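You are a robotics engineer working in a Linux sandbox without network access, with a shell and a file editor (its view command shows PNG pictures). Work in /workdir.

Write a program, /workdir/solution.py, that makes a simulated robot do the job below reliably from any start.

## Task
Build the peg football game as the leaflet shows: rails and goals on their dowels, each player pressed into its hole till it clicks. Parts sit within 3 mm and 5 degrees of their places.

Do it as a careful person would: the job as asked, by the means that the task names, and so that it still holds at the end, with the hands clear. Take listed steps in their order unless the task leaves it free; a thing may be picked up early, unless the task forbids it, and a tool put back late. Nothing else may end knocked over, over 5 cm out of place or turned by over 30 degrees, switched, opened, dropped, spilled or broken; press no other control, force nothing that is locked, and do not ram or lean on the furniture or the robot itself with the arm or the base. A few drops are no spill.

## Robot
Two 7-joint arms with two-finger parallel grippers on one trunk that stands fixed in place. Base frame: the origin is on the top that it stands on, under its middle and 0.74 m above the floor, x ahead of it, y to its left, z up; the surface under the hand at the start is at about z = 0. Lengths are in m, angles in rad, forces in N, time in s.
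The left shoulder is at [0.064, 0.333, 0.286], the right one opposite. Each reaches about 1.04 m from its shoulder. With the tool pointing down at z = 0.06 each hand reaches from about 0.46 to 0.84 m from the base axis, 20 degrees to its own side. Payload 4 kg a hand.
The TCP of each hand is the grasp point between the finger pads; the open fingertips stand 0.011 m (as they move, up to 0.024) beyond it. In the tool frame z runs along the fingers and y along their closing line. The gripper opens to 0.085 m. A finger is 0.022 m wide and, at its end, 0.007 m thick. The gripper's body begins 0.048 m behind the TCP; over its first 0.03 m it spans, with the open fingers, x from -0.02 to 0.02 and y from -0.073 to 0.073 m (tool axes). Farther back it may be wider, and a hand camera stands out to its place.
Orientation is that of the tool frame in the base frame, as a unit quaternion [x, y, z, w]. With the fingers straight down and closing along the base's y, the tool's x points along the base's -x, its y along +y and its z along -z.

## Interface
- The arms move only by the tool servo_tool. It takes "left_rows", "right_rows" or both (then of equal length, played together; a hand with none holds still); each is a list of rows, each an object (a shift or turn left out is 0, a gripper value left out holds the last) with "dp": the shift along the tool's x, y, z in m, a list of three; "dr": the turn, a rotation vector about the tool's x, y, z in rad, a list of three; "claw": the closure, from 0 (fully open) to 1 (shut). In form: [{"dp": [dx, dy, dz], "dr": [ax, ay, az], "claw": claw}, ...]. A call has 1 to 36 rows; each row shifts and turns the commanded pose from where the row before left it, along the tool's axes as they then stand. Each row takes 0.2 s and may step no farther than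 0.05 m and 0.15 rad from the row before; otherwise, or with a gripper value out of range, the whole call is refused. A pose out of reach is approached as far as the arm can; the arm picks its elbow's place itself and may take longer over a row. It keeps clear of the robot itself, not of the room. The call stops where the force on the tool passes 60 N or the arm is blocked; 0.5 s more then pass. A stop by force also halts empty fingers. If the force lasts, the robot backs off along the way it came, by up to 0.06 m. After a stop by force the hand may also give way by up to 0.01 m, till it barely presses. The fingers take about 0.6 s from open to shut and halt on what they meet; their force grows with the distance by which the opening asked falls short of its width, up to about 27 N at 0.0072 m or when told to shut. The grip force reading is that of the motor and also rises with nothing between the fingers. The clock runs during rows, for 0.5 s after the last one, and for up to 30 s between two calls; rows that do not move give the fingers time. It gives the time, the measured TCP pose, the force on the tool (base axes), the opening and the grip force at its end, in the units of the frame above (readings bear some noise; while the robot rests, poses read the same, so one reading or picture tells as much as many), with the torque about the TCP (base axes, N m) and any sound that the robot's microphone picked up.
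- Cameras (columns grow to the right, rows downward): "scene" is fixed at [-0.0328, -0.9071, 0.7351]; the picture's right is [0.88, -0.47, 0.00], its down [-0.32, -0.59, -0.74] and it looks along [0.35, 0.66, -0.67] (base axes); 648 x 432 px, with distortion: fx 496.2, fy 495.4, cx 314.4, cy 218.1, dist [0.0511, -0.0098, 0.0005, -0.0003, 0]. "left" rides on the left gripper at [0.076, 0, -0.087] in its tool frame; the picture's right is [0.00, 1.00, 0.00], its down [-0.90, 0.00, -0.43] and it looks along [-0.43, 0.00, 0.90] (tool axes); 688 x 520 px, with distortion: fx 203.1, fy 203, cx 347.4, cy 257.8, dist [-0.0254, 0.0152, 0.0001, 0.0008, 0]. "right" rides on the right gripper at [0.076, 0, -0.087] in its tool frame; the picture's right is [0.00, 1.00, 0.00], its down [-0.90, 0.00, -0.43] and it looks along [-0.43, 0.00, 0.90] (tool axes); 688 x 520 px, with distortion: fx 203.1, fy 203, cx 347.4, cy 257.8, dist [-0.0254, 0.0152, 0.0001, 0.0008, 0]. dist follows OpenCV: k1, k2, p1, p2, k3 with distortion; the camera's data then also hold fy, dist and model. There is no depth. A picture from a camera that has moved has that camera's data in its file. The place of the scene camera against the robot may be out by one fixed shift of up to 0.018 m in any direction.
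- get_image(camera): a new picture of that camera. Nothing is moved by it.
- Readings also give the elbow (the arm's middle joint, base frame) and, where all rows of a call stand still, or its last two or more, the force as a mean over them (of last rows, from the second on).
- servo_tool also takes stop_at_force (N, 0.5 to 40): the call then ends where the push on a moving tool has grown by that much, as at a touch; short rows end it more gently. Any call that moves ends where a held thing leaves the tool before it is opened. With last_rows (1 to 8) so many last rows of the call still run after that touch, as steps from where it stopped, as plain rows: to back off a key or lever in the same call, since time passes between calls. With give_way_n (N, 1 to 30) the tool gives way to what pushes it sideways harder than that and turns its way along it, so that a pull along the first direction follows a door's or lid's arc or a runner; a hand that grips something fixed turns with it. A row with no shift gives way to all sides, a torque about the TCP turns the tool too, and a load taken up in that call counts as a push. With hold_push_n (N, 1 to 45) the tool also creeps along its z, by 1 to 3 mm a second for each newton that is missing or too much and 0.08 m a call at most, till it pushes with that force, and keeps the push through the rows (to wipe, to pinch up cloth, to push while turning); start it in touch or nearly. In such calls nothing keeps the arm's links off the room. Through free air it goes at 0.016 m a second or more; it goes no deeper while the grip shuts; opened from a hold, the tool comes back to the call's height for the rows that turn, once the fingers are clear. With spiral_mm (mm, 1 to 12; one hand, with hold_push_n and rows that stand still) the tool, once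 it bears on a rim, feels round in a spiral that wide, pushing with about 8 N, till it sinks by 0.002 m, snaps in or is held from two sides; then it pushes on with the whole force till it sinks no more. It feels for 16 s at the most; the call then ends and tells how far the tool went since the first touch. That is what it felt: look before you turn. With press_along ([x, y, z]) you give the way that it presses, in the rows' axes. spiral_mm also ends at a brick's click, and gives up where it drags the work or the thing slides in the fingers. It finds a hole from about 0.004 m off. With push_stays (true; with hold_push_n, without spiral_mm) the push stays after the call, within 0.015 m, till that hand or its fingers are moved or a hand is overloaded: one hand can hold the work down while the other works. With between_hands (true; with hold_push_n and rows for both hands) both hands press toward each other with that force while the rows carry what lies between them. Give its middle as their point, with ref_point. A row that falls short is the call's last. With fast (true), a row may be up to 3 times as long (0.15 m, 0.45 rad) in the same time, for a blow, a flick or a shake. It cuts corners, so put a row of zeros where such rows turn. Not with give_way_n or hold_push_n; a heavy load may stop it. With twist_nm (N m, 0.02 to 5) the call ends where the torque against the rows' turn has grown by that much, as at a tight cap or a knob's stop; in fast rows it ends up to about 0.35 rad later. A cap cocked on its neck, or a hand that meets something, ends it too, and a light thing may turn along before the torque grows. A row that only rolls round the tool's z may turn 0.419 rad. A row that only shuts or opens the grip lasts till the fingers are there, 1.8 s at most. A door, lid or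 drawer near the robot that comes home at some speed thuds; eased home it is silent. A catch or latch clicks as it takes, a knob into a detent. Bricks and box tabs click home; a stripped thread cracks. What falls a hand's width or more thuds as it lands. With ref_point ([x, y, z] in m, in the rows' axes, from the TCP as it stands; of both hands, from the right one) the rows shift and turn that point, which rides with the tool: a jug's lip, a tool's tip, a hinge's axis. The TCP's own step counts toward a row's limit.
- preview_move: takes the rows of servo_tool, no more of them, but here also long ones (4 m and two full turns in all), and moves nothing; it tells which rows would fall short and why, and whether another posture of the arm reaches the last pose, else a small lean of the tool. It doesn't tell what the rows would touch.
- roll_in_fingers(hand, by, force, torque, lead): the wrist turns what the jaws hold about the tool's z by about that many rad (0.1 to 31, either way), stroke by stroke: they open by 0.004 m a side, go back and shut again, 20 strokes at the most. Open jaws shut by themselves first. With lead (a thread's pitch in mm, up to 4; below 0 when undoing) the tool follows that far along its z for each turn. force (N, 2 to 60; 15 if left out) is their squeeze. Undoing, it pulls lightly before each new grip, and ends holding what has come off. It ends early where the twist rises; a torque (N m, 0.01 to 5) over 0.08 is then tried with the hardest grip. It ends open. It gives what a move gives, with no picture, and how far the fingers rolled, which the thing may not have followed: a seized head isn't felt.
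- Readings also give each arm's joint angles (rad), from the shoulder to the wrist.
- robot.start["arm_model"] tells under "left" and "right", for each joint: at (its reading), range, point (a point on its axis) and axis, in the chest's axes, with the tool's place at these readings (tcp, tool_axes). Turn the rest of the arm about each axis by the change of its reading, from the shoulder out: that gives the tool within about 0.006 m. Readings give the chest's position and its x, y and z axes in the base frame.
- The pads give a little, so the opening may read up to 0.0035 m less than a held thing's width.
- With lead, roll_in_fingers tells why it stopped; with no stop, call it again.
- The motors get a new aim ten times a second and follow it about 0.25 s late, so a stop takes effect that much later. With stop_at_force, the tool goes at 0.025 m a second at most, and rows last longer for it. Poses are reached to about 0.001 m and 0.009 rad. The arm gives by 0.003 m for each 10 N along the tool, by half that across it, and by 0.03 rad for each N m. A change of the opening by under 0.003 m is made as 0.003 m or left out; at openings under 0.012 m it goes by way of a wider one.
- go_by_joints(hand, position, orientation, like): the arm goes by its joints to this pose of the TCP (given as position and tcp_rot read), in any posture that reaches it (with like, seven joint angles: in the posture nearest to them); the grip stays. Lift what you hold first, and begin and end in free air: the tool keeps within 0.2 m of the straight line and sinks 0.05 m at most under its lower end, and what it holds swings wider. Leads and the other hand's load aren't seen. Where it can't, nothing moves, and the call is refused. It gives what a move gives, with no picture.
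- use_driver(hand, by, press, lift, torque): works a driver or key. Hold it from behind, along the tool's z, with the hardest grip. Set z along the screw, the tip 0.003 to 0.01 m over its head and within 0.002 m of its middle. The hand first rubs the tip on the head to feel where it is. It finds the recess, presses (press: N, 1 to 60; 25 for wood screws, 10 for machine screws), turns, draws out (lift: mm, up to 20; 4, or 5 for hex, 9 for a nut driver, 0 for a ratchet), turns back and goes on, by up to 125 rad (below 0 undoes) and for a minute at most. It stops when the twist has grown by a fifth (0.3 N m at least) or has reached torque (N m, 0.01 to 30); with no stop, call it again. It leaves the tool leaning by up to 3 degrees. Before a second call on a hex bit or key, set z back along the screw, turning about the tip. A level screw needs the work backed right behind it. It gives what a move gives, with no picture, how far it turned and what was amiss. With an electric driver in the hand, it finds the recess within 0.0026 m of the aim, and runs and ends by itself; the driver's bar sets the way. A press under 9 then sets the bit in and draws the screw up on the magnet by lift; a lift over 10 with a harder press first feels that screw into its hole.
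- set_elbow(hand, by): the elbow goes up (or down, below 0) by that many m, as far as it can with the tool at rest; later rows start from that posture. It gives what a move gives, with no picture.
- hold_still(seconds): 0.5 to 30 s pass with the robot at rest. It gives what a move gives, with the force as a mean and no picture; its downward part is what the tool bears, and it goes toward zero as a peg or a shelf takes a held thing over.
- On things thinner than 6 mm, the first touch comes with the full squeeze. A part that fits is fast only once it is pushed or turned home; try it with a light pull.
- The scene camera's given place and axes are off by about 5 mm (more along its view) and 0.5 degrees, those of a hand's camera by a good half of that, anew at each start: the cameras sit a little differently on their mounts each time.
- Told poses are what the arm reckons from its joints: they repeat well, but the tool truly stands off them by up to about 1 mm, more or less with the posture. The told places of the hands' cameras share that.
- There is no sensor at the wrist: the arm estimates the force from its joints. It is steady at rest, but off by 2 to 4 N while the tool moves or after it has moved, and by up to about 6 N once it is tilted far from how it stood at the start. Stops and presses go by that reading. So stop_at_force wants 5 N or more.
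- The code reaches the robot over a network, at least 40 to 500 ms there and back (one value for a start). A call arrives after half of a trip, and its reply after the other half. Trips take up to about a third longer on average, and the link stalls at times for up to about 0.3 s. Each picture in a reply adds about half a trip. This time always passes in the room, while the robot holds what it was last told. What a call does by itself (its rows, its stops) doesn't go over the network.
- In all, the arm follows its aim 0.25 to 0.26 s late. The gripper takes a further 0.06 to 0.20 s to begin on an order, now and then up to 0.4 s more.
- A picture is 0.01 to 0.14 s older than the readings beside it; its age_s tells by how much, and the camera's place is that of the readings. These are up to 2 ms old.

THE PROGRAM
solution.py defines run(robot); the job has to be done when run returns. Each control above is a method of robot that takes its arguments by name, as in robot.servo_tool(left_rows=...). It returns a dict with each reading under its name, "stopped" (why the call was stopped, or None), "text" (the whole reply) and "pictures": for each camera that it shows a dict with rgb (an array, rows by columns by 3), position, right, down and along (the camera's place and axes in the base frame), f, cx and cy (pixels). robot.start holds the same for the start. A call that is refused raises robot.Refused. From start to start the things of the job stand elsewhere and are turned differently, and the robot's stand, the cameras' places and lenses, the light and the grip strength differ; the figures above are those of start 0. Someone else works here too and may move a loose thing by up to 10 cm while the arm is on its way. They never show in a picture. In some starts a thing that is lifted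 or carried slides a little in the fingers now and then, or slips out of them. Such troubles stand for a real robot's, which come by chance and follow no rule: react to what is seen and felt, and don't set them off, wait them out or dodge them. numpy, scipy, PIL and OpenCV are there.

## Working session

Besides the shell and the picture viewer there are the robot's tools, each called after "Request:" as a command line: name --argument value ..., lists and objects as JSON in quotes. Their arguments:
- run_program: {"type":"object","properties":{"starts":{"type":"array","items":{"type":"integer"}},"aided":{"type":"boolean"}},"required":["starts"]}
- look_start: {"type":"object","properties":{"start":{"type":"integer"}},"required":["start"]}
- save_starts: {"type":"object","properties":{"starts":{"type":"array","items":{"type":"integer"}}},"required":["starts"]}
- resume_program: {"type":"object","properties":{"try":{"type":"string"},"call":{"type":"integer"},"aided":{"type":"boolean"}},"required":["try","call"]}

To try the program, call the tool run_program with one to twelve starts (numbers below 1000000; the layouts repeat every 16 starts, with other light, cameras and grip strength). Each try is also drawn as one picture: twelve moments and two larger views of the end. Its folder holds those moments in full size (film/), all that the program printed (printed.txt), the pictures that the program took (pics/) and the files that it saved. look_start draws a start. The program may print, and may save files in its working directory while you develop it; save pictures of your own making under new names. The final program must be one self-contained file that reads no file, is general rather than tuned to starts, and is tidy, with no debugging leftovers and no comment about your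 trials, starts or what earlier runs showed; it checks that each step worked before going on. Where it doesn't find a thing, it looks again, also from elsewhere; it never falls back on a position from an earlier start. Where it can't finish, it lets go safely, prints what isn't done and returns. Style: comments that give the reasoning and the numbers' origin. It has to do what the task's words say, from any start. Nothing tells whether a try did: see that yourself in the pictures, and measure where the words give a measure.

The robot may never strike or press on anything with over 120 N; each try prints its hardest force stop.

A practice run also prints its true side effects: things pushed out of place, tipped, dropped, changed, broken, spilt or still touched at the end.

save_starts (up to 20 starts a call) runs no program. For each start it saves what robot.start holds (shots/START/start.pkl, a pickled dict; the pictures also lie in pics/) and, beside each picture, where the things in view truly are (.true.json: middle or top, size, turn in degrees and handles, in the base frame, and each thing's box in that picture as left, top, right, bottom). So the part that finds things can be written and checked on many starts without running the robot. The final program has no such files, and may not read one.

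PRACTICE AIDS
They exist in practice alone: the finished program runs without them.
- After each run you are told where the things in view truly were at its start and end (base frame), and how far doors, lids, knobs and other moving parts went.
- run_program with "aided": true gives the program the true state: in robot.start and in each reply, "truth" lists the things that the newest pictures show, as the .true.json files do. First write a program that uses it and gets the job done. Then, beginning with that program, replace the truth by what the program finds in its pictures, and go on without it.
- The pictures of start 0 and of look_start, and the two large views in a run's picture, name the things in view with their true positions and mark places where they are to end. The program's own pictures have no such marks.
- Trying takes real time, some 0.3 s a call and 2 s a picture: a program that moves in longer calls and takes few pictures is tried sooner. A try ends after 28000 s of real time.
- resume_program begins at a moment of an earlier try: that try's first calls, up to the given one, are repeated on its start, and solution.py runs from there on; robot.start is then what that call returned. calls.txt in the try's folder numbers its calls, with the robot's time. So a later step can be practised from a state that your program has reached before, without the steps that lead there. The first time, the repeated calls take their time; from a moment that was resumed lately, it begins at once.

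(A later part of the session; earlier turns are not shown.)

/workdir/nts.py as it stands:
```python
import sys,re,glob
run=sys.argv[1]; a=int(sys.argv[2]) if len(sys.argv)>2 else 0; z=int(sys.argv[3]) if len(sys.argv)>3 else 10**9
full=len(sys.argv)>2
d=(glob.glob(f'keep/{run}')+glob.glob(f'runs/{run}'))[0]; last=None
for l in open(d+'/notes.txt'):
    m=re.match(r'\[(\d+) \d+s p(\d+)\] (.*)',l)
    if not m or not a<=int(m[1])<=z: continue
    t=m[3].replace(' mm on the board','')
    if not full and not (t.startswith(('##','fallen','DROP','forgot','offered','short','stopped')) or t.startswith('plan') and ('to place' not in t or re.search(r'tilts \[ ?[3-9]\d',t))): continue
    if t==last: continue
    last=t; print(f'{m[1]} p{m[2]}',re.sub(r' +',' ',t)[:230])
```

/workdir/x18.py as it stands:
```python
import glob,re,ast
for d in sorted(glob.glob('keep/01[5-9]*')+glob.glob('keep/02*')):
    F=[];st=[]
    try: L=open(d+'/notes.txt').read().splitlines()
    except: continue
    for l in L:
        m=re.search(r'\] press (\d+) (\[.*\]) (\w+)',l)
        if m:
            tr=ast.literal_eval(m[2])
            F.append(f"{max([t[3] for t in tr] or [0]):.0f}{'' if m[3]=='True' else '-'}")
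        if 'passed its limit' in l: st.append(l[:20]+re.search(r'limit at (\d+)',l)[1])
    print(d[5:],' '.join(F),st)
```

Request:
run_program --starts '[96,97,98,99,100,101,102,103,104,105,106,107]'

```text
start 96: the program ran to its end; ended at 673 s after 564 calls; force stops 0; side effects: none; picture: runs/024_start96/film.png
truly, at the start (base frame, m): football board middle [0.323, -0.206, 0.016], turned 98.0 degrees; long side rail middle [0.33, 0.182, 0.014], turned 0.0 degrees; short end rail middle [0.33, 0.085, 0.014], turned 0.0 degrees; goal middle [0.377, -0.51, 0.024], turned 0.0 degrees; long side rail middle [0.33, 0.134, 0.014], turned 0.0 degrees; short end rail middle [0.33, 0.033, 0.014], turned 0.0 degrees; goal middle [0.437, -0.51, 0.024], turned 0.0 degrees; red player middle [0.315, -0.588, 0.026], turned -90.0 degrees; red player middle [0.26, -0.588, 0.026], turned -90.0 degrees; red player middle [0.205, -0.536, 0.026], turned -90.0 degrees; red player middle [0.315, -0.536, 0.026], turned -90.0 degrees; red player middle [0.205, -0.432, 0.026], turned -90.0 degrees; red player middle [0.205, -0.484, 0.026], turned -90.0 degrees; blue player middle [0.26, -0.432, 0.026], turned -90.0 degrees; blue player middle [0.26, -0.536, 0.026], turned -90.0 degrees; blue player middle [0.315, -0.484, 0.026], turned -90.0 degrees
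truly, at the end (base frame, m): football board middle [0.323, -0.206, 0.016], turned 98.0 degrees; long side rail middle [0.222, -0.221, 0.031], turned 98.0 degrees; short end rail middle [0.3, -0.049, 0.031], turned 8.0 degrees; goal middle [0.344, -0.342, 0.041], turned -82.0 degrees; long side rail middle [0.425, -0.191, 0.031], turned 99.0 degrees; short end rail middle [0.347, -0.362, 0.031], turned 8.0 degrees; goal middle [0.304, -0.07, 0.041], turned 99.0 degrees; red player middle [0.339, -0.31, 0.033], turned -36.0 degrees; red player middle [0.387, -0.262, 0.033], turned -36.0 degrees; red player middle [0.278, -0.278, 0.033], turned -22.0 degrees; red player middle [0.33, -0.251, 0.033], turned -21.0 degrees; red player middle [0.26, -0.15, 0.033], turned -21.0 degrees; red player middle [0.375, -0.178, 0.033], turned -22.0 degrees; blue player middle [0.266, -0.194, 0.034], turned -7.0 degrees; blue player middle [0.317, -0.161, 0.033], turned -8.0 degrees; blue player middle [0.308, -0.102, 0.033], turned -21.0 degrees
[564] The game is built.

start 97: the program ran to its end; ended at 892 s after 579 calls; force stops 0; side effects: none; picture: runs/024_start97/film.png
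truly, at the start (base frame, m): football board middle [0.316, -0.202, 0.016], turned -97.0 degrees; long side rail middle [0.33, 0.182, 0.014], turned 0.0 degrees; short end rail middle [0.33, 0.085, 0.014], turned 0.0 degrees; goal middle [0.377, -0.51, 0.024], turned 0.0 degrees; long side rail middle [0.33, 0.134, 0.014], turned 0.0 degrees; short end rail middle [0.33, 0.033, 0.014], turned 0.0 degrees; goal middle [0.437, -0.51, 0.024], turned 0.0 degrees; red player middle [0.315, -0.588, 0.026], turned -90.0 degrees; red player middle [0.26, -0.588, 0.026], turned -90.0 degrees; red player middle [0.205, -0.536, 0.026], turned -90.0 degrees; red player middle [0.315, -0.536, 0.026], turned -90.0 degrees; red player middle [0.205, -0.432, 0.026], turned -90.0 degrees; red player middle [0.205, -0.484, 0.026], turned -90.0 degrees; blue player middle [0.26, -0.432, 0.026], turned -90.0 degrees; blue player middle [0.26, -0.536, 0.026], turned -90.0 degrees; blue player middle [0.315, -0.484, 0.026], turned -90.0 degrees
truly, at the end (base frame, m): football board middle [0.315, -0.202, 0.016], turned -97.0 degrees; long side rail middle [0.417, -0.214, 0.031], turned 83.0 degrees; short end rail middle [0.296, -0.359, 0.031], turned -7.0 degrees; goal middle [0.331, -0.065, 0.041], turned 84.0 degrees; long side rail middle [0.213, -0.191, 0.031], turned 83.0 degrees; short end rail middle [0.333, -0.045, 0.031], turned -7.0 degrees; goal middle [0.299, -0.339, 0.041], turned -97.0 degrees; red player middle [0.327, -0.098, 0.033], turned -7.0 degrees; red player middle [0.32, -0.157, 0.033], turned -6.0 degrees; red player middle [0.268, -0.131, 0.033], turned 5.0 degrees; red player middle [0.377, -0.144, 0.033], turned -41.0 degrees; red player middle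 [0.362, -0.273, 0.034], turned -51.0 degrees; red player middle [0.258, -0.215, 0.033], turned -21.0 degrees; blue player middle [0.263, -0.176, 0.034], turned -21.0 degrees; blue player middle [0.303, -0.306, 0.033], turned -37.0 degrees; blue player middle [0.31, -0.247, 0.033], turned -36.0 degrees
[579] The game is built.

start 98: the program ran to its end; ended at 788 s after 592 calls; force stops 0; side effects: none; picture: runs/024_start98/film.png
truly, at the start (base frame, m): football board middle [0.304, -0.194, 0.016], turned -89.0 degrees; long side rail middle [0.312, 0.176, 0.014], turned -2.0 degrees; short end rail middle [0.309, 0.08, 0.014], turned -2.0 degrees; goal middle [0.375, -0.513, 0.024], turned -1.0 degrees; long side rail middle [0.31, 0.128, 0.014], turned -2.0 degrees; short end rail middle [0.307, 0.027, 0.014], turned -2.0 degrees; goal middle [0.435, -0.513, 0.024], turned -1.0 degrees; red player middle [0.312, -0.59, 0.026], turned -91.0 degrees; red player middle [0.257, -0.589, 0.026], turned -91.0 degrees; red player middle [0.202, -0.537, 0.026], turned -91.0 degrees; red player middle [0.312, -0.538, 0.026], turned -91.0 degrees; red player middle [0.204, -0.433, 0.026], turned -91.0 degrees; red player middle [0.203, -0.485, 0.026], turned -91.0 degrees; blue player middle [0.259, -0.433, 0.026], turned -91.0 degrees; blue player middle [0.257, -0.537, 0.026], turned -91.0 degrees; blue player middle [0.313, -0.486, 0.026], turned -91.0 degrees
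truly, at the end (base frame, m): football board middle [0.304, -0.195, 0.016], turned -89.0 degrees; long side rail middle [0.407, -0.194, 0.031], turned 91.0 degrees; short end rail middle [0.307, -0.353, 0.031], turned 1.0 degrees; goal middle [0.302, -0.057, 0.041], turned 91.0 degrees; long side rail middle [0.201, -0.196, 0.031], turned 91.0 degrees; short end rail middle [0.302, -0.037, 0.031], turned 1.0 degrees; goal middle [0.306, -0.333, 0.041], turned -89.0 degrees; red player middle [0.303, -0.09, 0.033], turned -18.0 degrees; red player middle [0.36, -0.259, 0.034], turned -15.0 degrees; red player middle [0.304, -0.15, 0.033], turned 0.0 degrees; red player middle [0.358, -0.129, 0.033], turned -14.0 degrees; red player middle [0.25, -0.216, 0.033], turned -29.0 degrees; red player middle [0.248, -0.131, 0.033], turned 15.0 degrees; blue player middle [0.249, -0.176, 0.033], turned -12.0 degrees; blue player middle [0.306, -0.3, 0.033], turned -46.0 degrees; blue player middle [0.305, -0.24, 0.033], turned -44.0 degrees
[86] the red player at (-45, 0) mm on the board: the blue player next to it is not where it was
[592] The game is built.

start 99: the program ran to its end; ended at 750 s after 539 calls; force stops 0; side effects: none; picture: runs/024_start99/film.png
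truly, at the start (base frame, m): football board middle [0.283, -0.214, 0.016], turned -87.0 degrees; long side rail middle [0.31, 0.174, 0.014], turned 3.0 degrees; short end rail middle [0.295, 0.058, 0.014], turned 2.0 degrees; goal middle [0.377, -0.51, 0.024], turned 0.0 degrees; long side rail middle [0.312, 0.126, 0.014], turned 3.0 degrees; short end rail middle [0.317, 0.025, 0.014], turned 3.0 degrees; goal middle [0.437, -0.51, 0.024], turned 0.0 degrees; red player middle [0.315, -0.588, 0.026], turned -90.0 degrees; red player middle [0.26, -0.588, 0.026], turned -90.0 degrees; red player middle [0.205, -0.536, 0.026], turned -90.0 degrees; red player middle [0.315, -0.536, 0.026], turned -90.0 degrees; red player middle [0.205, -0.432, 0.026], turned -90.0 degrees; red player middle [0.205, -0.484, 0.026], turned -90.0 degrees; blue player middle [0.26, -0.432, 0.026], turned -90.0 degrees; blue player middle [0.26, -0.536, 0.026], turned -90.0 degrees; blue player middle [0.315, -0.484, 0.026], turned -90.0 degrees
truly, at the end (base frame, m): football board middle [0.283, -0.214, 0.016], turned -87.0 degrees; long side rail middle [0.386, -0.209, 0.031], turned 93.0 degrees; short end rail middle [0.275, -0.056, 0.031], turned -177.0 degrees; goal middle [0.276, -0.076, 0.041], turned 93.0 degrees; long side rail middle [0.18, -0.22, 0.031], turned 93.0 degrees; short end rail middle [0.291, -0.372, 0.031], turned 3.0 degrees; goal middle [0.29, -0.352, 0.041], turned -87.0 degrees; red player middle [0.277, -0.109, 0.033], turned 4.0 degrees; red player middle [0.281, -0.169, 0.034], turned -12.0 degrees; red player middle [0.225, -0.152, 0.033], turned 17.0 degrees; red player middle [0.334, -0.146, 0.034], turned -9.0 degrees; red player middle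 [0.341, -0.276, 0.033], turned -41.0 degrees; red player middle [0.229, -0.237, 0.033], turned -11.0 degrees; blue player middle [0.227, -0.197, 0.033], turned -11.0 degrees; blue player middle [0.232, -0.282, 0.033], turned -42.0 degrees; blue player middle [0.285, -0.259, 0.033], turned -41.0 degrees
[539] The game is built.

start 100: the program ran to its end; ended at 685 s after 611 calls; force stops 0; side effects: none; picture: runs/024_start100/film.png
truly, at the start (base frame, m): football board middle [0.339, -0.199, 0.016], turned -87.0 degrees; long side rail middle [0.33, 0.182, 0.014], turned 0.0 degrees; short end rail middle [0.33, 0.085, 0.014], turned 0.0 degrees; goal middle [0.377, -0.51, 0.024], turned 0.0 degrees; long side rail middle [0.33, 0.134, 0.014], turned 0.0 degrees; short end rail middle [0.33, 0.033, 0.014], turned 0.0 degrees; goal middle [0.437, -0.51, 0.024], turned 0.0 degrees; red player middle [0.315, -0.588, 0.026], turned -90.0 degrees; red player middle [0.26, -0.588, 0.026], turned -90.0 degrees; red player middle [0.205, -0.536, 0.026], turned -90.0 degrees; red player middle [0.315, -0.536, 0.026], turned -90.0 degrees; red player middle [0.205, -0.432, 0.026], turned -90.0 degrees; red player middle [0.205, -0.484, 0.026], turned -90.0 degrees; blue player middle [0.26, -0.432, 0.026], turned -90.0 degrees; blue player middle [0.26, -0.536, 0.026], turned -90.0 degrees; blue player middle [0.315, -0.484, 0.026], turned -90.0 degrees
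truly, at the end (base frame, m): football board middle [0.333, -0.201, 0.016], turned -88.0 degrees; long side rail middle [0.437, -0.197, 0.031], turned 92.0 degrees; short end rail middle [0.339, -0.359, 0.031], turned 2.0 degrees; goal middle [0.328, -0.063, 0.041], turned 92.0 degrees; long side rail middle [0.231, -0.206, 0.031], turned 92.0 degrees; short end rail middle [0.327, -0.044, 0.031], turned 2.0 degrees; goal middle [0.339, -0.339, 0.041], turned -88.0 degrees; red player middle [0.329, -0.096, 0.032], turned -13.0 degrees; red player middle [0.332, -0.156, 0.032], turned -13.0 degrees; red player middle [0.276, -0.139, 0.033], turned 13.0 degrees; red player middle [0.386, -0.134, 0.033], turned -13.0 degrees; red player middle [0.391, -0.264, 0.033], turned 5.0 degrees; red player middle [0.279, -0.224, 0.033], turned -46.0 degrees; blue player middle [0.278, -0.183, 0.034], turned -10.0 degrees; blue player middle [0.281, -0.269, 0.033], turned -43.0 degrees; blue player middle [0.335, -0.246, 0.032], turned -40.0 degrees
[611] The game is built.

start 101: the program ran to its end; ended at 735 s after 599 calls; force stops 0; side effects: none; picture: runs/024_start101/film.png
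truly, at the start (base frame, m): football board middle [0.295, -0.162, 0.016], turned -176.0 degrees; long side rail middle [0.325, 0.179, 0.014], turned -2.0 degrees; short end rail middle [0.322, 0.083, 0.014], turned -2.0 degrees; goal middle [0.377, -0.497, 0.024], turned -1.0 degrees; long side rail middle [0.323, 0.131, 0.014], turned -2.0 degrees; short end rail middle [0.32, 0.03, 0.014], turned -2.0 degrees; goal middle [0.437, -0.497, 0.024], turned -1.0 degrees; red player middle [0.314, -0.574, 0.026], turned -91.0 degrees; red player middle [0.259, -0.574, 0.026], turned -91.0 degrees; red player middle [0.205, -0.521, 0.026], turned -91.0 degrees; red player middle [0.315, -0.522, 0.026], turned -91.0 degrees; red player middle [0.206, -0.417, 0.026], turned -91.0 degrees; red player middle [0.205, -0.469, 0.026], turned -91.0 degrees; blue player middle [0.261, -0.418, 0.026], turned -91.0 degrees; blue player middle [0.26, -0.522, 0.026], turned -91.0 degrees; blue player middle [0.315, -0.47, 0.026], turned -91.0 degrees
truly, at the end (base frame, m): football board middle [0.295, -0.162, 0.016], turned -176.0 degrees; long side rail middle [0.301, -0.264, 0.031], turned 3.0 degrees; short end rail middle [0.137, -0.172, 0.031], turned 94.0 degrees; goal middle [0.432, -0.153, 0.041], turned 4.0 degrees; long side rail middle [0.288, -0.059, 0.031], turned 4.0 degrees; short end rail middle [0.452, -0.152, 0.031], turned 94.0 degrees; goal middle [0.157, -0.171, 0.041], turned -176.0 degrees; red player middle [0.399, -0.155, 0.033], turned -12.0 degrees; red player middle [0.363, -0.212, 0.033], turned -27.0 degrees; red player middle [0.356, -0.103, 0.033], turned 3.0 degrees; red player middle [0.34, -0.159, 0.033], turned -27.0 degrees; red player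 middle [0.233, -0.221, 0.033], turned -26.0 degrees; red player middle [0.271, -0.108, 0.033], turned 3.0 degrees; blue player middle [0.311, -0.105, 0.033], turned -11.0 degrees; blue player middle [0.25, -0.164, 0.033], turned 2.0 degrees; blue player middle [0.226, -0.111, 0.033], turned -9.0 degrees
[414] the goal at (137.5, 0) mm on the board: the right hand was stopped: the pose is out of reach
[483] the end rail at (158, 0) mm on the board: the end rail is not where it was
[599] The game is built.

start 102: the program ran to its end; ended at 758 s after 600 calls; force stops 0; side effects: none; picture: runs/024_start102/film.png
truly, at the start (base frame, m): football board middle [0.325, -0.203, 0.016], turned -89.0 degrees; long side rail middle [0.297, 0.184, 0.014], turned 4.0 degrees; short end rail middle [0.304, 0.088, 0.014], turned 4.0 degrees; goal middle [0.376, -0.505, 0.024], turned -2.0 degrees; long side rail middle [0.301, 0.136, 0.014], turned 4.0 degrees; short end rail middle [0.308, 0.036, 0.014], turned 4.0 degrees; goal middle [0.436, -0.507, 0.024], turned -2.0 degrees; red player middle [0.311, -0.58, 0.026], turned -92.0 degrees; red player middle [0.256, -0.578, 0.026], turned -92.0 degrees; red player middle [0.203, -0.524, 0.026], turned -92.0 degrees; red player middle [0.313, -0.528, 0.026], turned -92.0 degrees; red player middle [0.206, -0.42, 0.026], turned -92.0 degrees; red player middle [0.205, -0.472, 0.026], turned -92.0 degrees; blue player middle [0.261, -0.422, 0.026], turned -92.0 degrees; blue player middle [0.258, -0.526, 0.026], turned -92.0 degrees; blue player middle [0.314, -0.476, 0.026], turned -92.0 degrees
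truly, at the end (base frame, m): football board middle [0.325, -0.203, 0.016], turned -89.0 degrees; long side rail middle [0.429, -0.2, 0.031], turned 91.0 degrees; short end rail middle [0.329, -0.361, 0.031], turned 1.0 degrees; goal middle [0.322, -0.065, 0.041], turned 92.0 degrees; long side rail middle [0.223, -0.205, 0.031], turned 91.0 degrees; short end rail middle [0.321, -0.045, 0.031], turned 1.0 degrees; goal middle [0.328, -0.341, 0.041], turned -89.0 degrees; red player middle [0.323, -0.098, 0.033], turned 0.0 degrees; red player middle [0.379, -0.137, 0.034], turned -15.0 degrees; red player middle [0.269, -0.14, 0.033], turned 14.0 degrees; red player middle [0.324, -0.158, 0.034], turned -17.0 degrees; red player middle [0.382, -0.267, 0.033], turned 16.0 degrees; red player middle [0.271, -0.224, 0.033], turned -17.0 degrees; blue player middle [0.27, -0.185, 0.033], turned -15.0 degrees; blue player middle [0.326, -0.248, 0.033], turned -30.0 degrees; blue player middle [0.328, -0.308, 0.033], turned -56.0 degrees
[600] The game is built.

start 103: the program ran to its end; ended at 668 s after 535 calls; force stops 0; side effects: none; picture: runs/024_start103/film.png
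truly, at the start (base frame, m): football board middle [0.287, -0.199, 0.016], turned 77.0 degrees; long side rail middle [0.33, 0.182, 0.014], turned 0.0 degrees; short end rail middle [0.33, 0.085, 0.014], turned 0.0 degrees; goal middle [0.377, -0.51, 0.024], turned 0.0 degrees; long side rail middle [0.33, 0.134, 0.014], turned 0.0 degrees; short end rail middle [0.33, 0.033, 0.014], turned 0.0 degrees; goal middle [0.437, -0.51, 0.024], turned 0.0 degrees; red player middle [0.315, -0.588, 0.026], turned -90.0 degrees; red player middle [0.26, -0.588, 0.026], turned -90.0 degrees; red player middle [0.205, -0.536, 0.026], turned -90.0 degrees; red player middle [0.315, -0.536, 0.026], turned -90.0 degrees; red player middle [0.205, -0.432, 0.026], turned -90.0 degrees; red player middle [0.205, -0.484, 0.026], turned -90.0 degrees; blue player middle [0.26, -0.432, 0.026], turned -90.0 degrees; blue player middle [0.26, -0.536, 0.026], turned -90.0 degrees; blue player middle [0.315, -0.484, 0.026], turned -90.0 degrees
truly, at the end (base frame, m): football board middle [0.287, -0.199, 0.016], turned 77.0 degrees; long side rail middle [0.187, -0.176, 0.031], turned 77.0 degrees; short end rail middle [0.322, -0.045, 0.031], turned -13.0 degrees; goal middle [0.318, -0.065, 0.041], turned 77.0 degrees; long side rail middle [0.387, -0.222, 0.031], turned 77.0 degrees; short end rail middle [0.252, -0.353, 0.031], turned -13.0 degrees; goal middle [0.257, -0.334, 0.041], turned -103.0 degrees; red player middle [0.264, -0.302, 0.033], turned -43.0 degrees; red player middle [0.345, -0.192, 0.033], turned -29.0 degrees; red player middle [0.277, -0.243, 0.033], turned -16.0 degrees; red player middle [0.326, -0.275, 0.034], turned -28.0 degrees; red player middle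 [0.248, -0.124, 0.033], turned -13.0 degrees; red player middle [0.219, -0.25, 0.033], turned -13.0 degrees; blue player middle [0.336, -0.231, 0.033], turned -28.0 degrees; blue player middle [0.297, -0.155, 0.033], turned -14.0 degrees; blue player middle [0.311, -0.097, 0.032], turned -13.0 degrees
[338] the goal at (-137.5, 0) mm on the board: the goal faces the other way
[535] The game is built.

start 104: the program ran to its end; ended at 769 s after 569 calls; force stops 0; side effects: none; picture: runs/024_start104/film.png
truly, at the start (base frame, m): football board middle [0.297, -0.198, 0.016], turned -85.0 degrees; long side rail middle [0.324, 0.179, 0.014], turned 1.0 degrees; short end rail middle [0.326, 0.082, 0.014], turned 1.0 degrees; goal middle [0.377, -0.51, 0.024], turned 0.0 degrees; long side rail middle [0.325, 0.131, 0.014], turned 1.0 degrees; short end rail middle [0.327, 0.03, 0.014], turned 1.0 degrees; goal middle [0.437, -0.51, 0.024], turned 0.0 degrees; red player middle [0.315, -0.588, 0.026], turned -90.0 degrees; red player middle [0.26, -0.588, 0.026], turned -90.0 degrees; red player middle [0.205, -0.536, 0.026], turned -90.0 degrees; red player middle [0.315, -0.536, 0.026], turned -90.0 degrees; red player middle [0.205, -0.432, 0.026], turned -90.0 degrees; red player middle [0.205, -0.484, 0.026], turned -90.0 degrees; blue player middle [0.26, -0.432, 0.026], turned -90.0 degrees; blue player middle [0.26, -0.536, 0.026], turned -90.0 degrees; blue player middle [0.315, -0.484, 0.026], turned -90.0 degrees
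truly, at the end (base frame, m): football board middle [0.296, -0.199, 0.016], turned -85.0 degrees; long side rail middle [0.399, -0.189, 0.031], turned 95.0 degrees; short end rail middle [0.31, -0.356, 0.031], turned 5.0 degrees; goal middle [0.284, -0.061, 0.041], turned 95.0 degrees; long side rail middle [0.194, -0.208, 0.031], turned 95.0 degrees; short end rail middle [0.282, -0.042, 0.031], turned 5.0 degrees; goal middle [0.308, -0.336, 0.041], turned -85.0 degrees; red player middle [0.287, -0.094, 0.033], turned 5.0 degrees; red player middle [0.292, -0.154, 0.033], turned -10.0 degrees; red player middle [0.236, -0.139, 0.033], turned 20.0 degrees; red player middle [0.345, -0.129, 0.033], turned -11.0 degrees; red player middle [0.357, -0.258, 0.033], turned -40.0 degrees; red player middle [0.243, -0.223, 0.034], turned -9.0 degrees; blue player middle [0.24, -0.184, 0.033], turned -10.0 degrees; blue player middle [0.247, -0.268, 0.033], turned -39.0 degrees; blue player middle [0.3, -0.243, 0.033], turned -38.0 degrees
[569] The game is built.

start 105: the program ran to its end; ended at 696 s after 578 calls; force stops 0; side effects: none; picture: runs/024_start105/film.png
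truly, at the start (base frame, m): football board middle [0.282, -0.153, 0.016], turned 172.0 degrees; long side rail middle [0.33, 0.182, 0.014], turned 0.0 degrees; short end rail middle [0.372, 0.085, 0.014], turned -1.0 degrees; goal middle [0.377, -0.51, 0.024], turned 0.0 degrees; long side rail middle [0.33, 0.134, 0.014], turned 0.0 degrees; short end rail middle [0.33, 0.033, 0.014], turned 0.0 degrees; goal middle [0.437, -0.51, 0.024], turned 0.0 degrees; red player middle [0.315, -0.588, 0.026], turned -90.0 degrees; red player middle [0.26, -0.588, 0.026], turned -90.0 degrees; red player middle [0.205, -0.536, 0.026], turned -90.0 degrees; red player middle [0.315, -0.536, 0.026], turned -90.0 degrees; red player middle [0.205, -0.432, 0.026], turned -90.0 degrees; red player middle [0.205, -0.484, 0.026], turned -90.0 degrees; blue player middle [0.26, -0.432, 0.026], turned -90.0 degrees; blue player middle [0.26, -0.536, 0.026], turned -90.0 degrees; blue player middle [0.315, -0.484, 0.026], turned -90.0 degrees
truly, at the end (base frame, m): football board middle [0.282, -0.153, 0.016], turned 172.0 degrees; long side rail middle [0.267, -0.254, 0.031], turned -9.0 degrees; short end rail middle [0.438, -0.176, 0.031], turned 81.0 degrees; goal middle [0.419, -0.172, 0.041], turned -8.0 degrees; long side rail middle [0.297, -0.05, 0.031], turned -8.0 degrees; short end rail middle [0.126, -0.129, 0.031], turned 82.0 degrees; goal middle [0.146, -0.132, 0.041], turned 172.0 degrees; red player middle [0.386, -0.168, 0.032], turned -23.0 degrees; red player middle [0.327, -0.159, 0.033], turned -8.0 degrees; red player middle [0.355, -0.108, 0.033], turned 6.0 degrees; red player middle [0.339, -0.217, 0.033], turned -23.0 degrees; red player middle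 [0.21, -0.197, 0.033], turned -24.0 degrees; red player middle [0.271, -0.095, 0.033], turned 24.0 degrees; blue player middle [0.31, -0.101, 0.033], turned -23.0 degrees; blue player middle [0.179, -0.137, 0.033], turned 6.0 degrees; blue player middle [0.226, -0.089, 0.033], turned -24.0 degrees
[578] The game is built.

start 106: the program ran to its end; ended at 736 s after 609 calls; force stops 0; side effects: none; picture: runs/024_start106/film.png
truly, at the start (base frame, m): football board middle [0.256, 0.038, 0.016], turned -2.0 degrees; long side rail middle [0.305, 0.47, 0.014], turned -4.0 degrees; short end rail middle [0.298, 0.373, 0.014], turned -4.0 degrees; goal middle [0.377, -0.21, 0.024], turned 0.0 degrees; long side rail middle [0.301, 0.422, 0.014], turned -4.0 degrees; short end rail middle [0.294, 0.321, 0.014], turned -4.0 degrees; goal middle [0.437, -0.21, 0.024], turned 0.0 degrees; red player middle [0.315, -0.288, 0.026], turned -90.0 degrees; red player middle [0.26, -0.288, 0.026], turned -90.0 degrees; red player middle [0.205, -0.236, 0.026], turned -90.0 degrees; red player middle [0.315, -0.236, 0.026], turned -90.0 degrees; red player middle [0.205, -0.132, 0.026], turned -90.0 degrees; red player middle [0.205, -0.184, 0.026], turned -90.0 degrees; blue player middle [0.26, -0.132, 0.026], turned -90.0 degrees; blue player middle [0.26, -0.236, 0.026], turned -90.0 degrees; blue player middle [0.315, -0.184, 0.026], turned -90.0 degrees
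truly, at the end (base frame, m): football board middle [0.256, 0.038, 0.016], turned -3.0 degrees; long side rail middle [0.252, -0.065, 0.031], turned -3.0 degrees; short end rail middle [0.414, 0.031, 0.031], turned -92.0 degrees; goal middle [0.118, 0.044, 0.041], turned 177.0 degrees; long side rail middle [0.26, 0.141, 0.031], turned -3.0 degrees; short end rail middle [0.098, 0.045, 0.031], turned -92.0 degrees; goal middle [0.394, 0.032, 0.041], turned -3.0 degrees; red player middle [0.211, 0.04, 0.032], turned -32.0 degrees; red player middle [0.274, -0.018, 0.033], turned -47.0 degrees; red player middle [0.324, 0.09, 0.033], turned -63.0 degrees; red player middle [0.151, 0.042, 0.033], turned -32.0 degrees; red player middle [0.194, 0.095, 0.033], turned -77.0 degrees; red player middle [0.189, -0.014, 0.034], turned -62.0 degrees; blue player middle [0.301, 0.036, 0.033], turned -78.0 degrees; blue player middle [0.239, 0.093, 0.032], turned -79.0 degrees; blue player middle [0.361, 0.033, 0.032], turned -63.0 degrees
[609] The game is built.

start 107: the program ran to its end; ended at 804 s after 604 calls; force stops 0; side effects: none; picture: runs/024_start107/film.png
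truly, at the start (base frame, m): football board middle [0.261, 0.076, 0.016], turned -179.0 degrees; long side rail middle [0.296, 0.488, 0.014], turned 0.0 degrees; short end rail middle [0.296, 0.392, 0.014], turned 0.0 degrees; goal middle [0.377, -0.21, 0.024], turned 0.0 degrees; long side rail middle [0.296, 0.44, 0.014], turned 0.0 degrees; short end rail middle [0.296, 0.339, 0.014], turned 0.0 degrees; goal middle [0.437, -0.21, 0.024], turned 0.0 degrees; red player middle [0.315, -0.288, 0.026], turned -90.0 degrees; red player middle [0.26, -0.288, 0.026], turned -90.0 degrees; red player middle [0.205, -0.236, 0.026], turned -90.0 degrees; red player middle [0.315, -0.236, 0.026], turned -90.0 degrees; red player middle [0.205, -0.132, 0.026], turned -90.0 degrees; red player middle [0.205, -0.184, 0.026], turned -90.0 degrees; blue player middle [0.26, -0.132, 0.026], turned -90.0 degrees; blue player middle [0.26, -0.236, 0.026], turned -90.0 degrees; blue player middle [0.315, -0.184, 0.026], turned -90.0 degrees
truly, at the end (base frame, m): football board middle [0.261, 0.076, 0.016], turned -179.0 degrees; long side rail middle [0.258, 0.179, 0.031], turned 2.0 degrees; short end rail middle [0.419, 0.08, 0.031], turned 92.0 degrees; goal middle [0.399, 0.08, 0.041], turned 1.0 degrees; long side rail middle [0.263, -0.026, 0.031], turned 2.0 degrees; short end rail middle [0.103, 0.072, 0.031], turned -89.0 degrees; goal middle [0.123, 0.073, 0.041], turned -179.0 degrees; red player middle [0.327, 0.023, 0.033], turned -58.0 degrees; red player middle [0.239, 0.131, 0.033], turned -43.0 degrees; red player middle [0.197, 0.02, 0.033], turned -58.0 degrees; red player middle [0.366, 0.079, 0.033], turned -58.0 degrees; red player middle [0.306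, 0.078, 0.033], turned -87.0 degrees; red player middle [0.324, 0.133, 0.033], turned -73.0 degrees; blue player middle [0.216, 0.075, 0.033], turned -58.0 degrees; blue player middle [0.282, 0.022, 0.033], turned -75.0 degrees; blue player middle [0.156, 0.074, 0.033], turned -44.0 degrees
[479] the end rail at (158, 0) mm on the board: the end rail is not where it was
[527] the side rail at (0, -103) mm on the board: the side rail moved
[604] The game is built.
```

```bash
cd /workdir; for d in runs/024_*; do cp -r $d keep/; done; for s in 96 97 98 99 100 101 102 103 104 105 106 107; do echo "=== $s"; python3 nts.py 024_start$s | cut -c1-220 | head -30; grep -c spiral keep/024_start$s/notes.txt; grep HEARD keep/024_start$s/notes.txt; done; python3 x18.py | grep ^024
```

```text
=== 96
0
=== 97
0
=== 98
86 p24 ## the red player at (-45, 0): the blue player next to it is not where it was
2
=== 99
2
=== 100
2
=== 101
414 p85 stopped the pose is out of reach None time_s: 496.3
414 p85 ## the goal at (137.5, 0): the right hand was stopped: the pose is out of reach
415 p85 stopped the pose is out of reach None time_s: 497.4
483 p99 ## the end rail at (158, 0): the end rail is not where it was
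0
=== 102
0
=== 103
338 p73 ## the goal at (-137.5, 0): the goal faces the other way
0
=== 104
0
=== 105
0
=== 106
0
=== 107
479 p94 ## the end rail at (158, 0): the end rail is not where it was
527 p105 ## the side rail at (0, -103): the side rail moved
0
024_start100 13 10 17- 19 17- 24 8 14 9 8 19- 19 8 17 14 []
024_start101 15 16 12 16 21 11 17 20- 18 17 9 23 14 []
024_start102 13 11 11 20- 17 18 17 18- 16 14 13 18- 24 20- 20 11 []
024_start103 19 15 18 15 14 11 12 11 11 13 15 12 []
024_start104 15 21- 15 13 8 11 10 17 5 20- 19 9 12 11 []
024_start105 13 12 19- 17 13 20- 12 11 11 12 11 15 10 8 []
024_start106 17 14 12 14 15 15 22- 25 22 12 12 22- 24 17 []
024_start107 10 18 24- 12 28- 14 18 11 8 7 17 7 7 11 []
024_start96 19 17 12 19 9 25- 24 12 24 15 13 15 13 []
024_start97 15 14 18 22 11 11 14 11 9 19 12 11 []
024_start98 6 8 11 11 9 11 19- 17 11 13 14 16 15 []
024_start99 12 14 14 11 17 16 12 17 21 12 9 13 []
```

View /workdir/runs/024_start100/film.png

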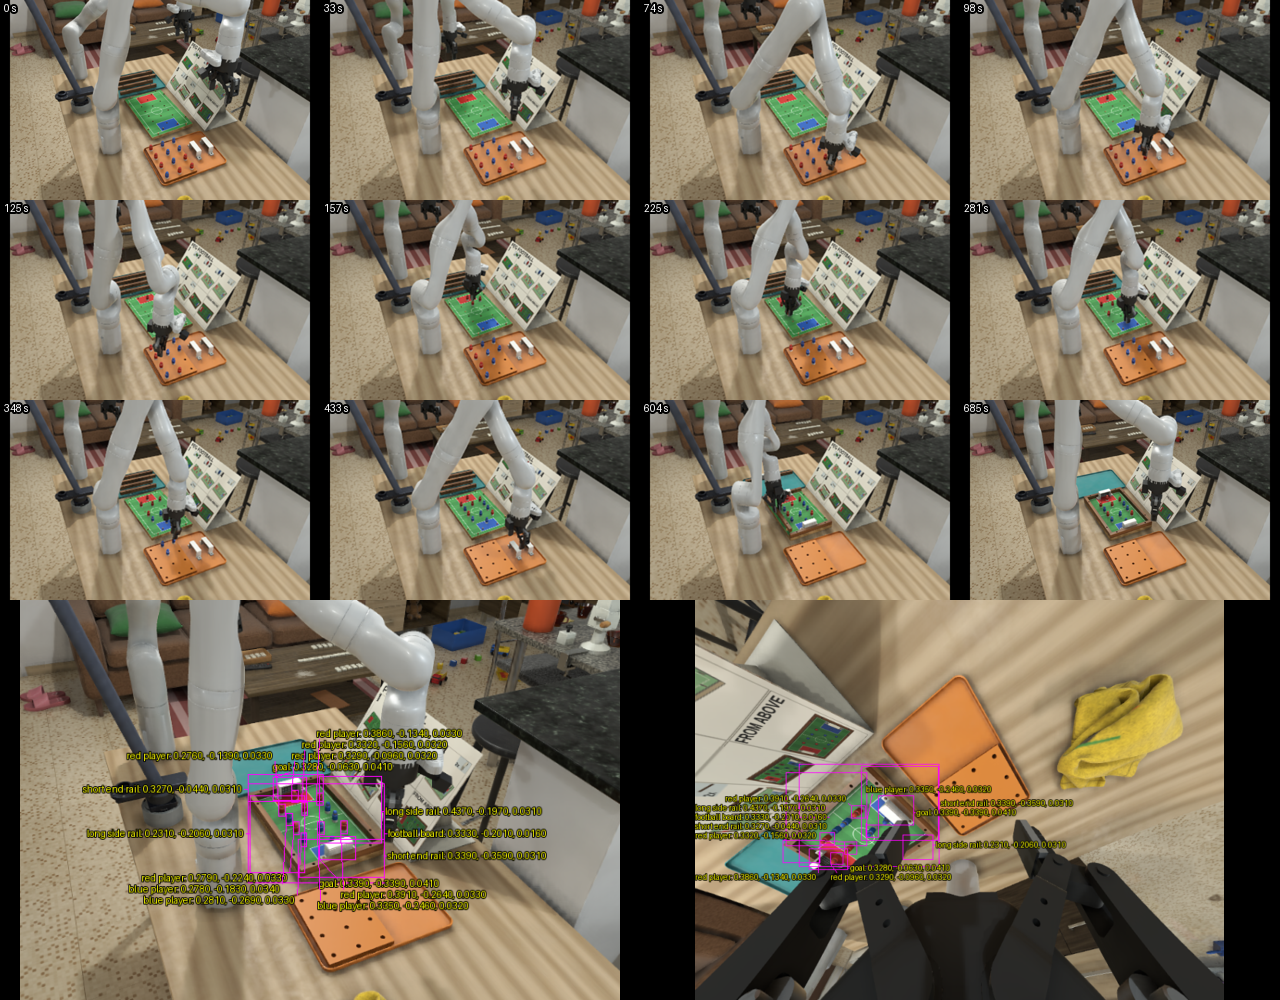

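```bash
cd /workdir && for s in 98 99 100; do echo == $s; grep -n -B12 -A5 "] spiral" keep/024_start$s/notes.txt | cut -c1-190 | sed 's/  */ /g'; done
```

```text
== 98
198-[491 657s p102] both [-0.33 -0.1 0.05] 0.96 0.94 78 [310.67 128.46 5.51] [-0.03 0.03 0. ]
199-[493 660s p102] gripped 14.1 [ 0.4 1. -1.6] [ 3.33 0.08 29.46]
200-[496 663s p103] in hand [ 0.02 0.16 -0.1 ] [ 0. -0.3 -0.09] 0.8 60 14.1 
201-[498 666s p104] in hand [ 0.08 0.04 -0.12] [ 0. 0.14 -0.2 ] 0.81 59 14.1 
202-[500 669s p105] in hand [ 0.02 -0.21 0.17] [-0. -0.13 0.05] 0.78 59 14.1 
203-[503 674s p105] stage 1 [-0. 0.38 14.26] [ 0. 1. -2.2] False [-0.25, -0.14, 0.0]
204-[505 675s p106] in hand [0.01 0.16 0.55] [ 0. -1.15 0.18] 0.78 60 14.1 
205-[511 682s p106] stage 1 [-0.69 -0.83 14.11] [-0.4 0.4 -0.8] False [-0.38, 0.06, 0.15]
206-[513 683s p107] in hand [ 0. -0.13 0.5 ] [ 0. -1.26 -0.05] 0.82 60 14.1 
207-[519 690s p107] stage 1 [0.07 0.44 9.28] [ 0. 1.5 -2.2] False [-0.36, -0.04, 0.08]
208-[521 691s p108] in hand [0.07 0.11 0.74] [ 0. -0.13 -0.04] 0.62 58 14.1 
209-[527 698s p108] stage 1 [-0.11 0.47 9.14] [ 1. 0.4 -1.7] False [-0.15, 0.04, 0.16]
210:[528 705s p108] spiral stopped in row 3 (right hand): it sank and bears again, or is held from two sides; the commanded pose is now the measured one None
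211-[528 705s p108] after spiral [-0.41 0.97 -0.66]
212-[531 708s p108] pressing pose right [90. 0.] 0.01
213-[534 714s p108] pressed [ 0.09 -0.01 -0.35] [1. 1.1 0.6] False
214-[536 714s p108] pressing pose right [15. 22.] 1.37
215-[539 722s p108] pressed [ 0.3 0.38 -0.32] [ 1.3 1.1 -0.4] False
== 99
143-[366 493s p79] pressing pose right [90. 0.] 0.03
144-[369 499s p79] pressed [ 0.11 0.57 -0.42] [-0.9 -0.7 1.6] False
145-[371 500s p79] plan the goal at (137.5, 0) mm on the board right 1.63 [ 436.69 -510.31 5.29] grip ((0, 0, 30), 64, True) 0.08 tilts [10. 10.] headings [-180. 93.] to place
146-[374 509s p80] confirm [-0.53 -0.3 0. ] 0.9 138
147-[376 511s p81] confirm [ 0.77 0.24 -0. ] 0.76 132
148-[378 514s p82] both [ 0.13 0.21 -0. ] 0.74 0.8 113 [ 436.5 -510.24 5.47] [ 0.43 0.26 -0. ]
149-[379 516s p82] gripped 64.0 [-1.3 -0.6 1.2] [-4.71 0.71 33.12]
150-[383 527s p83] in hand [1.14 0.11 2.46] [ 0.01 -3.7 -0.03] 0.79 61 64.0 
151-[385 530s p84] in hand [-1.89 -0.07 -1.99] [ 0.02 5.85 -0.05] 0.79 63 64.0 
152-[388 534s p84] stage 1 [ 0.22 -0.05 10.41] [-0.4 0.2 -0.6] False [0.13, 0.08, -0.18]
153-[390 535s p85] in hand [ 3.37 -0.03 1.39] [-0. -8.33 0.01] 0.8 60 64.0 
154-[393 539s p85] stage 1 [ 0.03 -0.2 13. ] [-0.3 -0.9 1.4] False [0.09, 0.0, -0.07]
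155:[394 544s p85] spiral stopped in row 3 (right hand): it sank and bears again, or is held from two sides; the commanded pose is now the measured one None
156-[394 544s p85] after spiral [-0.07 -2.5 2.7 ]
157-[395 546s p85] stage 2 [ 0.23 -2.6 2.7 ] [-0.4 -0.5 1.9] False
158-[398 548s p85] pressing pose right [60. 8.] 0.24
159-[401 554s p85] pressed [0.24 0.2 1.24] [-0.9 -1.1 4.3] False
160-[403 556s p85] plan the end rail at (-158, 0) mm on the board right 8.9 [295.22 57.22 4.28] grip ((70, 0, 13), 14, True) 0.02 tilts [8. 8.] headings [-178. 3.] to place
== 100
182-[487 538s p93] pressed [0.28 0.09 0.18] [0.8 0.1 0.1] False
183-[489 538s p93] plan the end rail at (158, 0) mm on the board right 1.15 [330.63 85.39 4.62] grip ((-62, 0, 13), 14, True) 0.028 tilts [8. 8.] headings [0. 4.] to place
184-[492 541s p94] confirm [-1.14 0.94 0. ] 1.0 69
185-[494 543s p95] confirm [ 0.71 -0.49 0. ] 1.0 77
186-[496 545s p96] both [ 0.01 -0.22 0.04] 0.94 1.0 70 [329.6 85.77 4.27] [ 0.17 -0.12 0. ]
187-[497 546s p96] gripped 13.899999999999999 [1.1 1.2 0.9] [63.38 0.33 19.27]
188-[500 548s p97] in hand [ 0.01 -0.05 -0.09] [ 0. -0.33 -0.06] 1.0 54 13.899999999999999 
189-[502 552s p98] in hand [0.01 0.15 0.34] [-0. -0.6 0.06] 0.96 53 13.899999999999999 
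190-[504 555s p99] in hand [ 0.01 -0.15 0.23] [ 0. -0.57 -0.03] 0.98 54 13.899999999999999 
191-[506 557s p99] stage 1 [ 0.64 -0.01 10.45] [-0.2 2.2 -2. ] False [-0.29, 0.07, -0.09]
192-[508 558s p100] in hand [ 0.01 0.15 -0.12] [ 0. -0.3 0.05] 1.0 53 13.899999999999999 
193-[511 561s p100] stage 1 [-0.59 -0.11 9.19] [ 0.7 1.1 -2. ] False [-0.08, 0.24, -0.03]
194:[512 572s p100] spiral None None
195-[512 572s p100] after spiral [-8.59 -1.71 -1.51]
196-[515 574s p100] pressing pose right [0. 8.] 0.17
197-[518 578s p100] pressed [-1.17 0.42 2.02] [ 0.7 1.5 -0.4] False
198-[520 579s p100] pressing pose right [0. 0.] 0.0
199-[523 584s p100] pressed [-0.72 0.66 0.49] [ 1.7 2.1 -0.2] False
```

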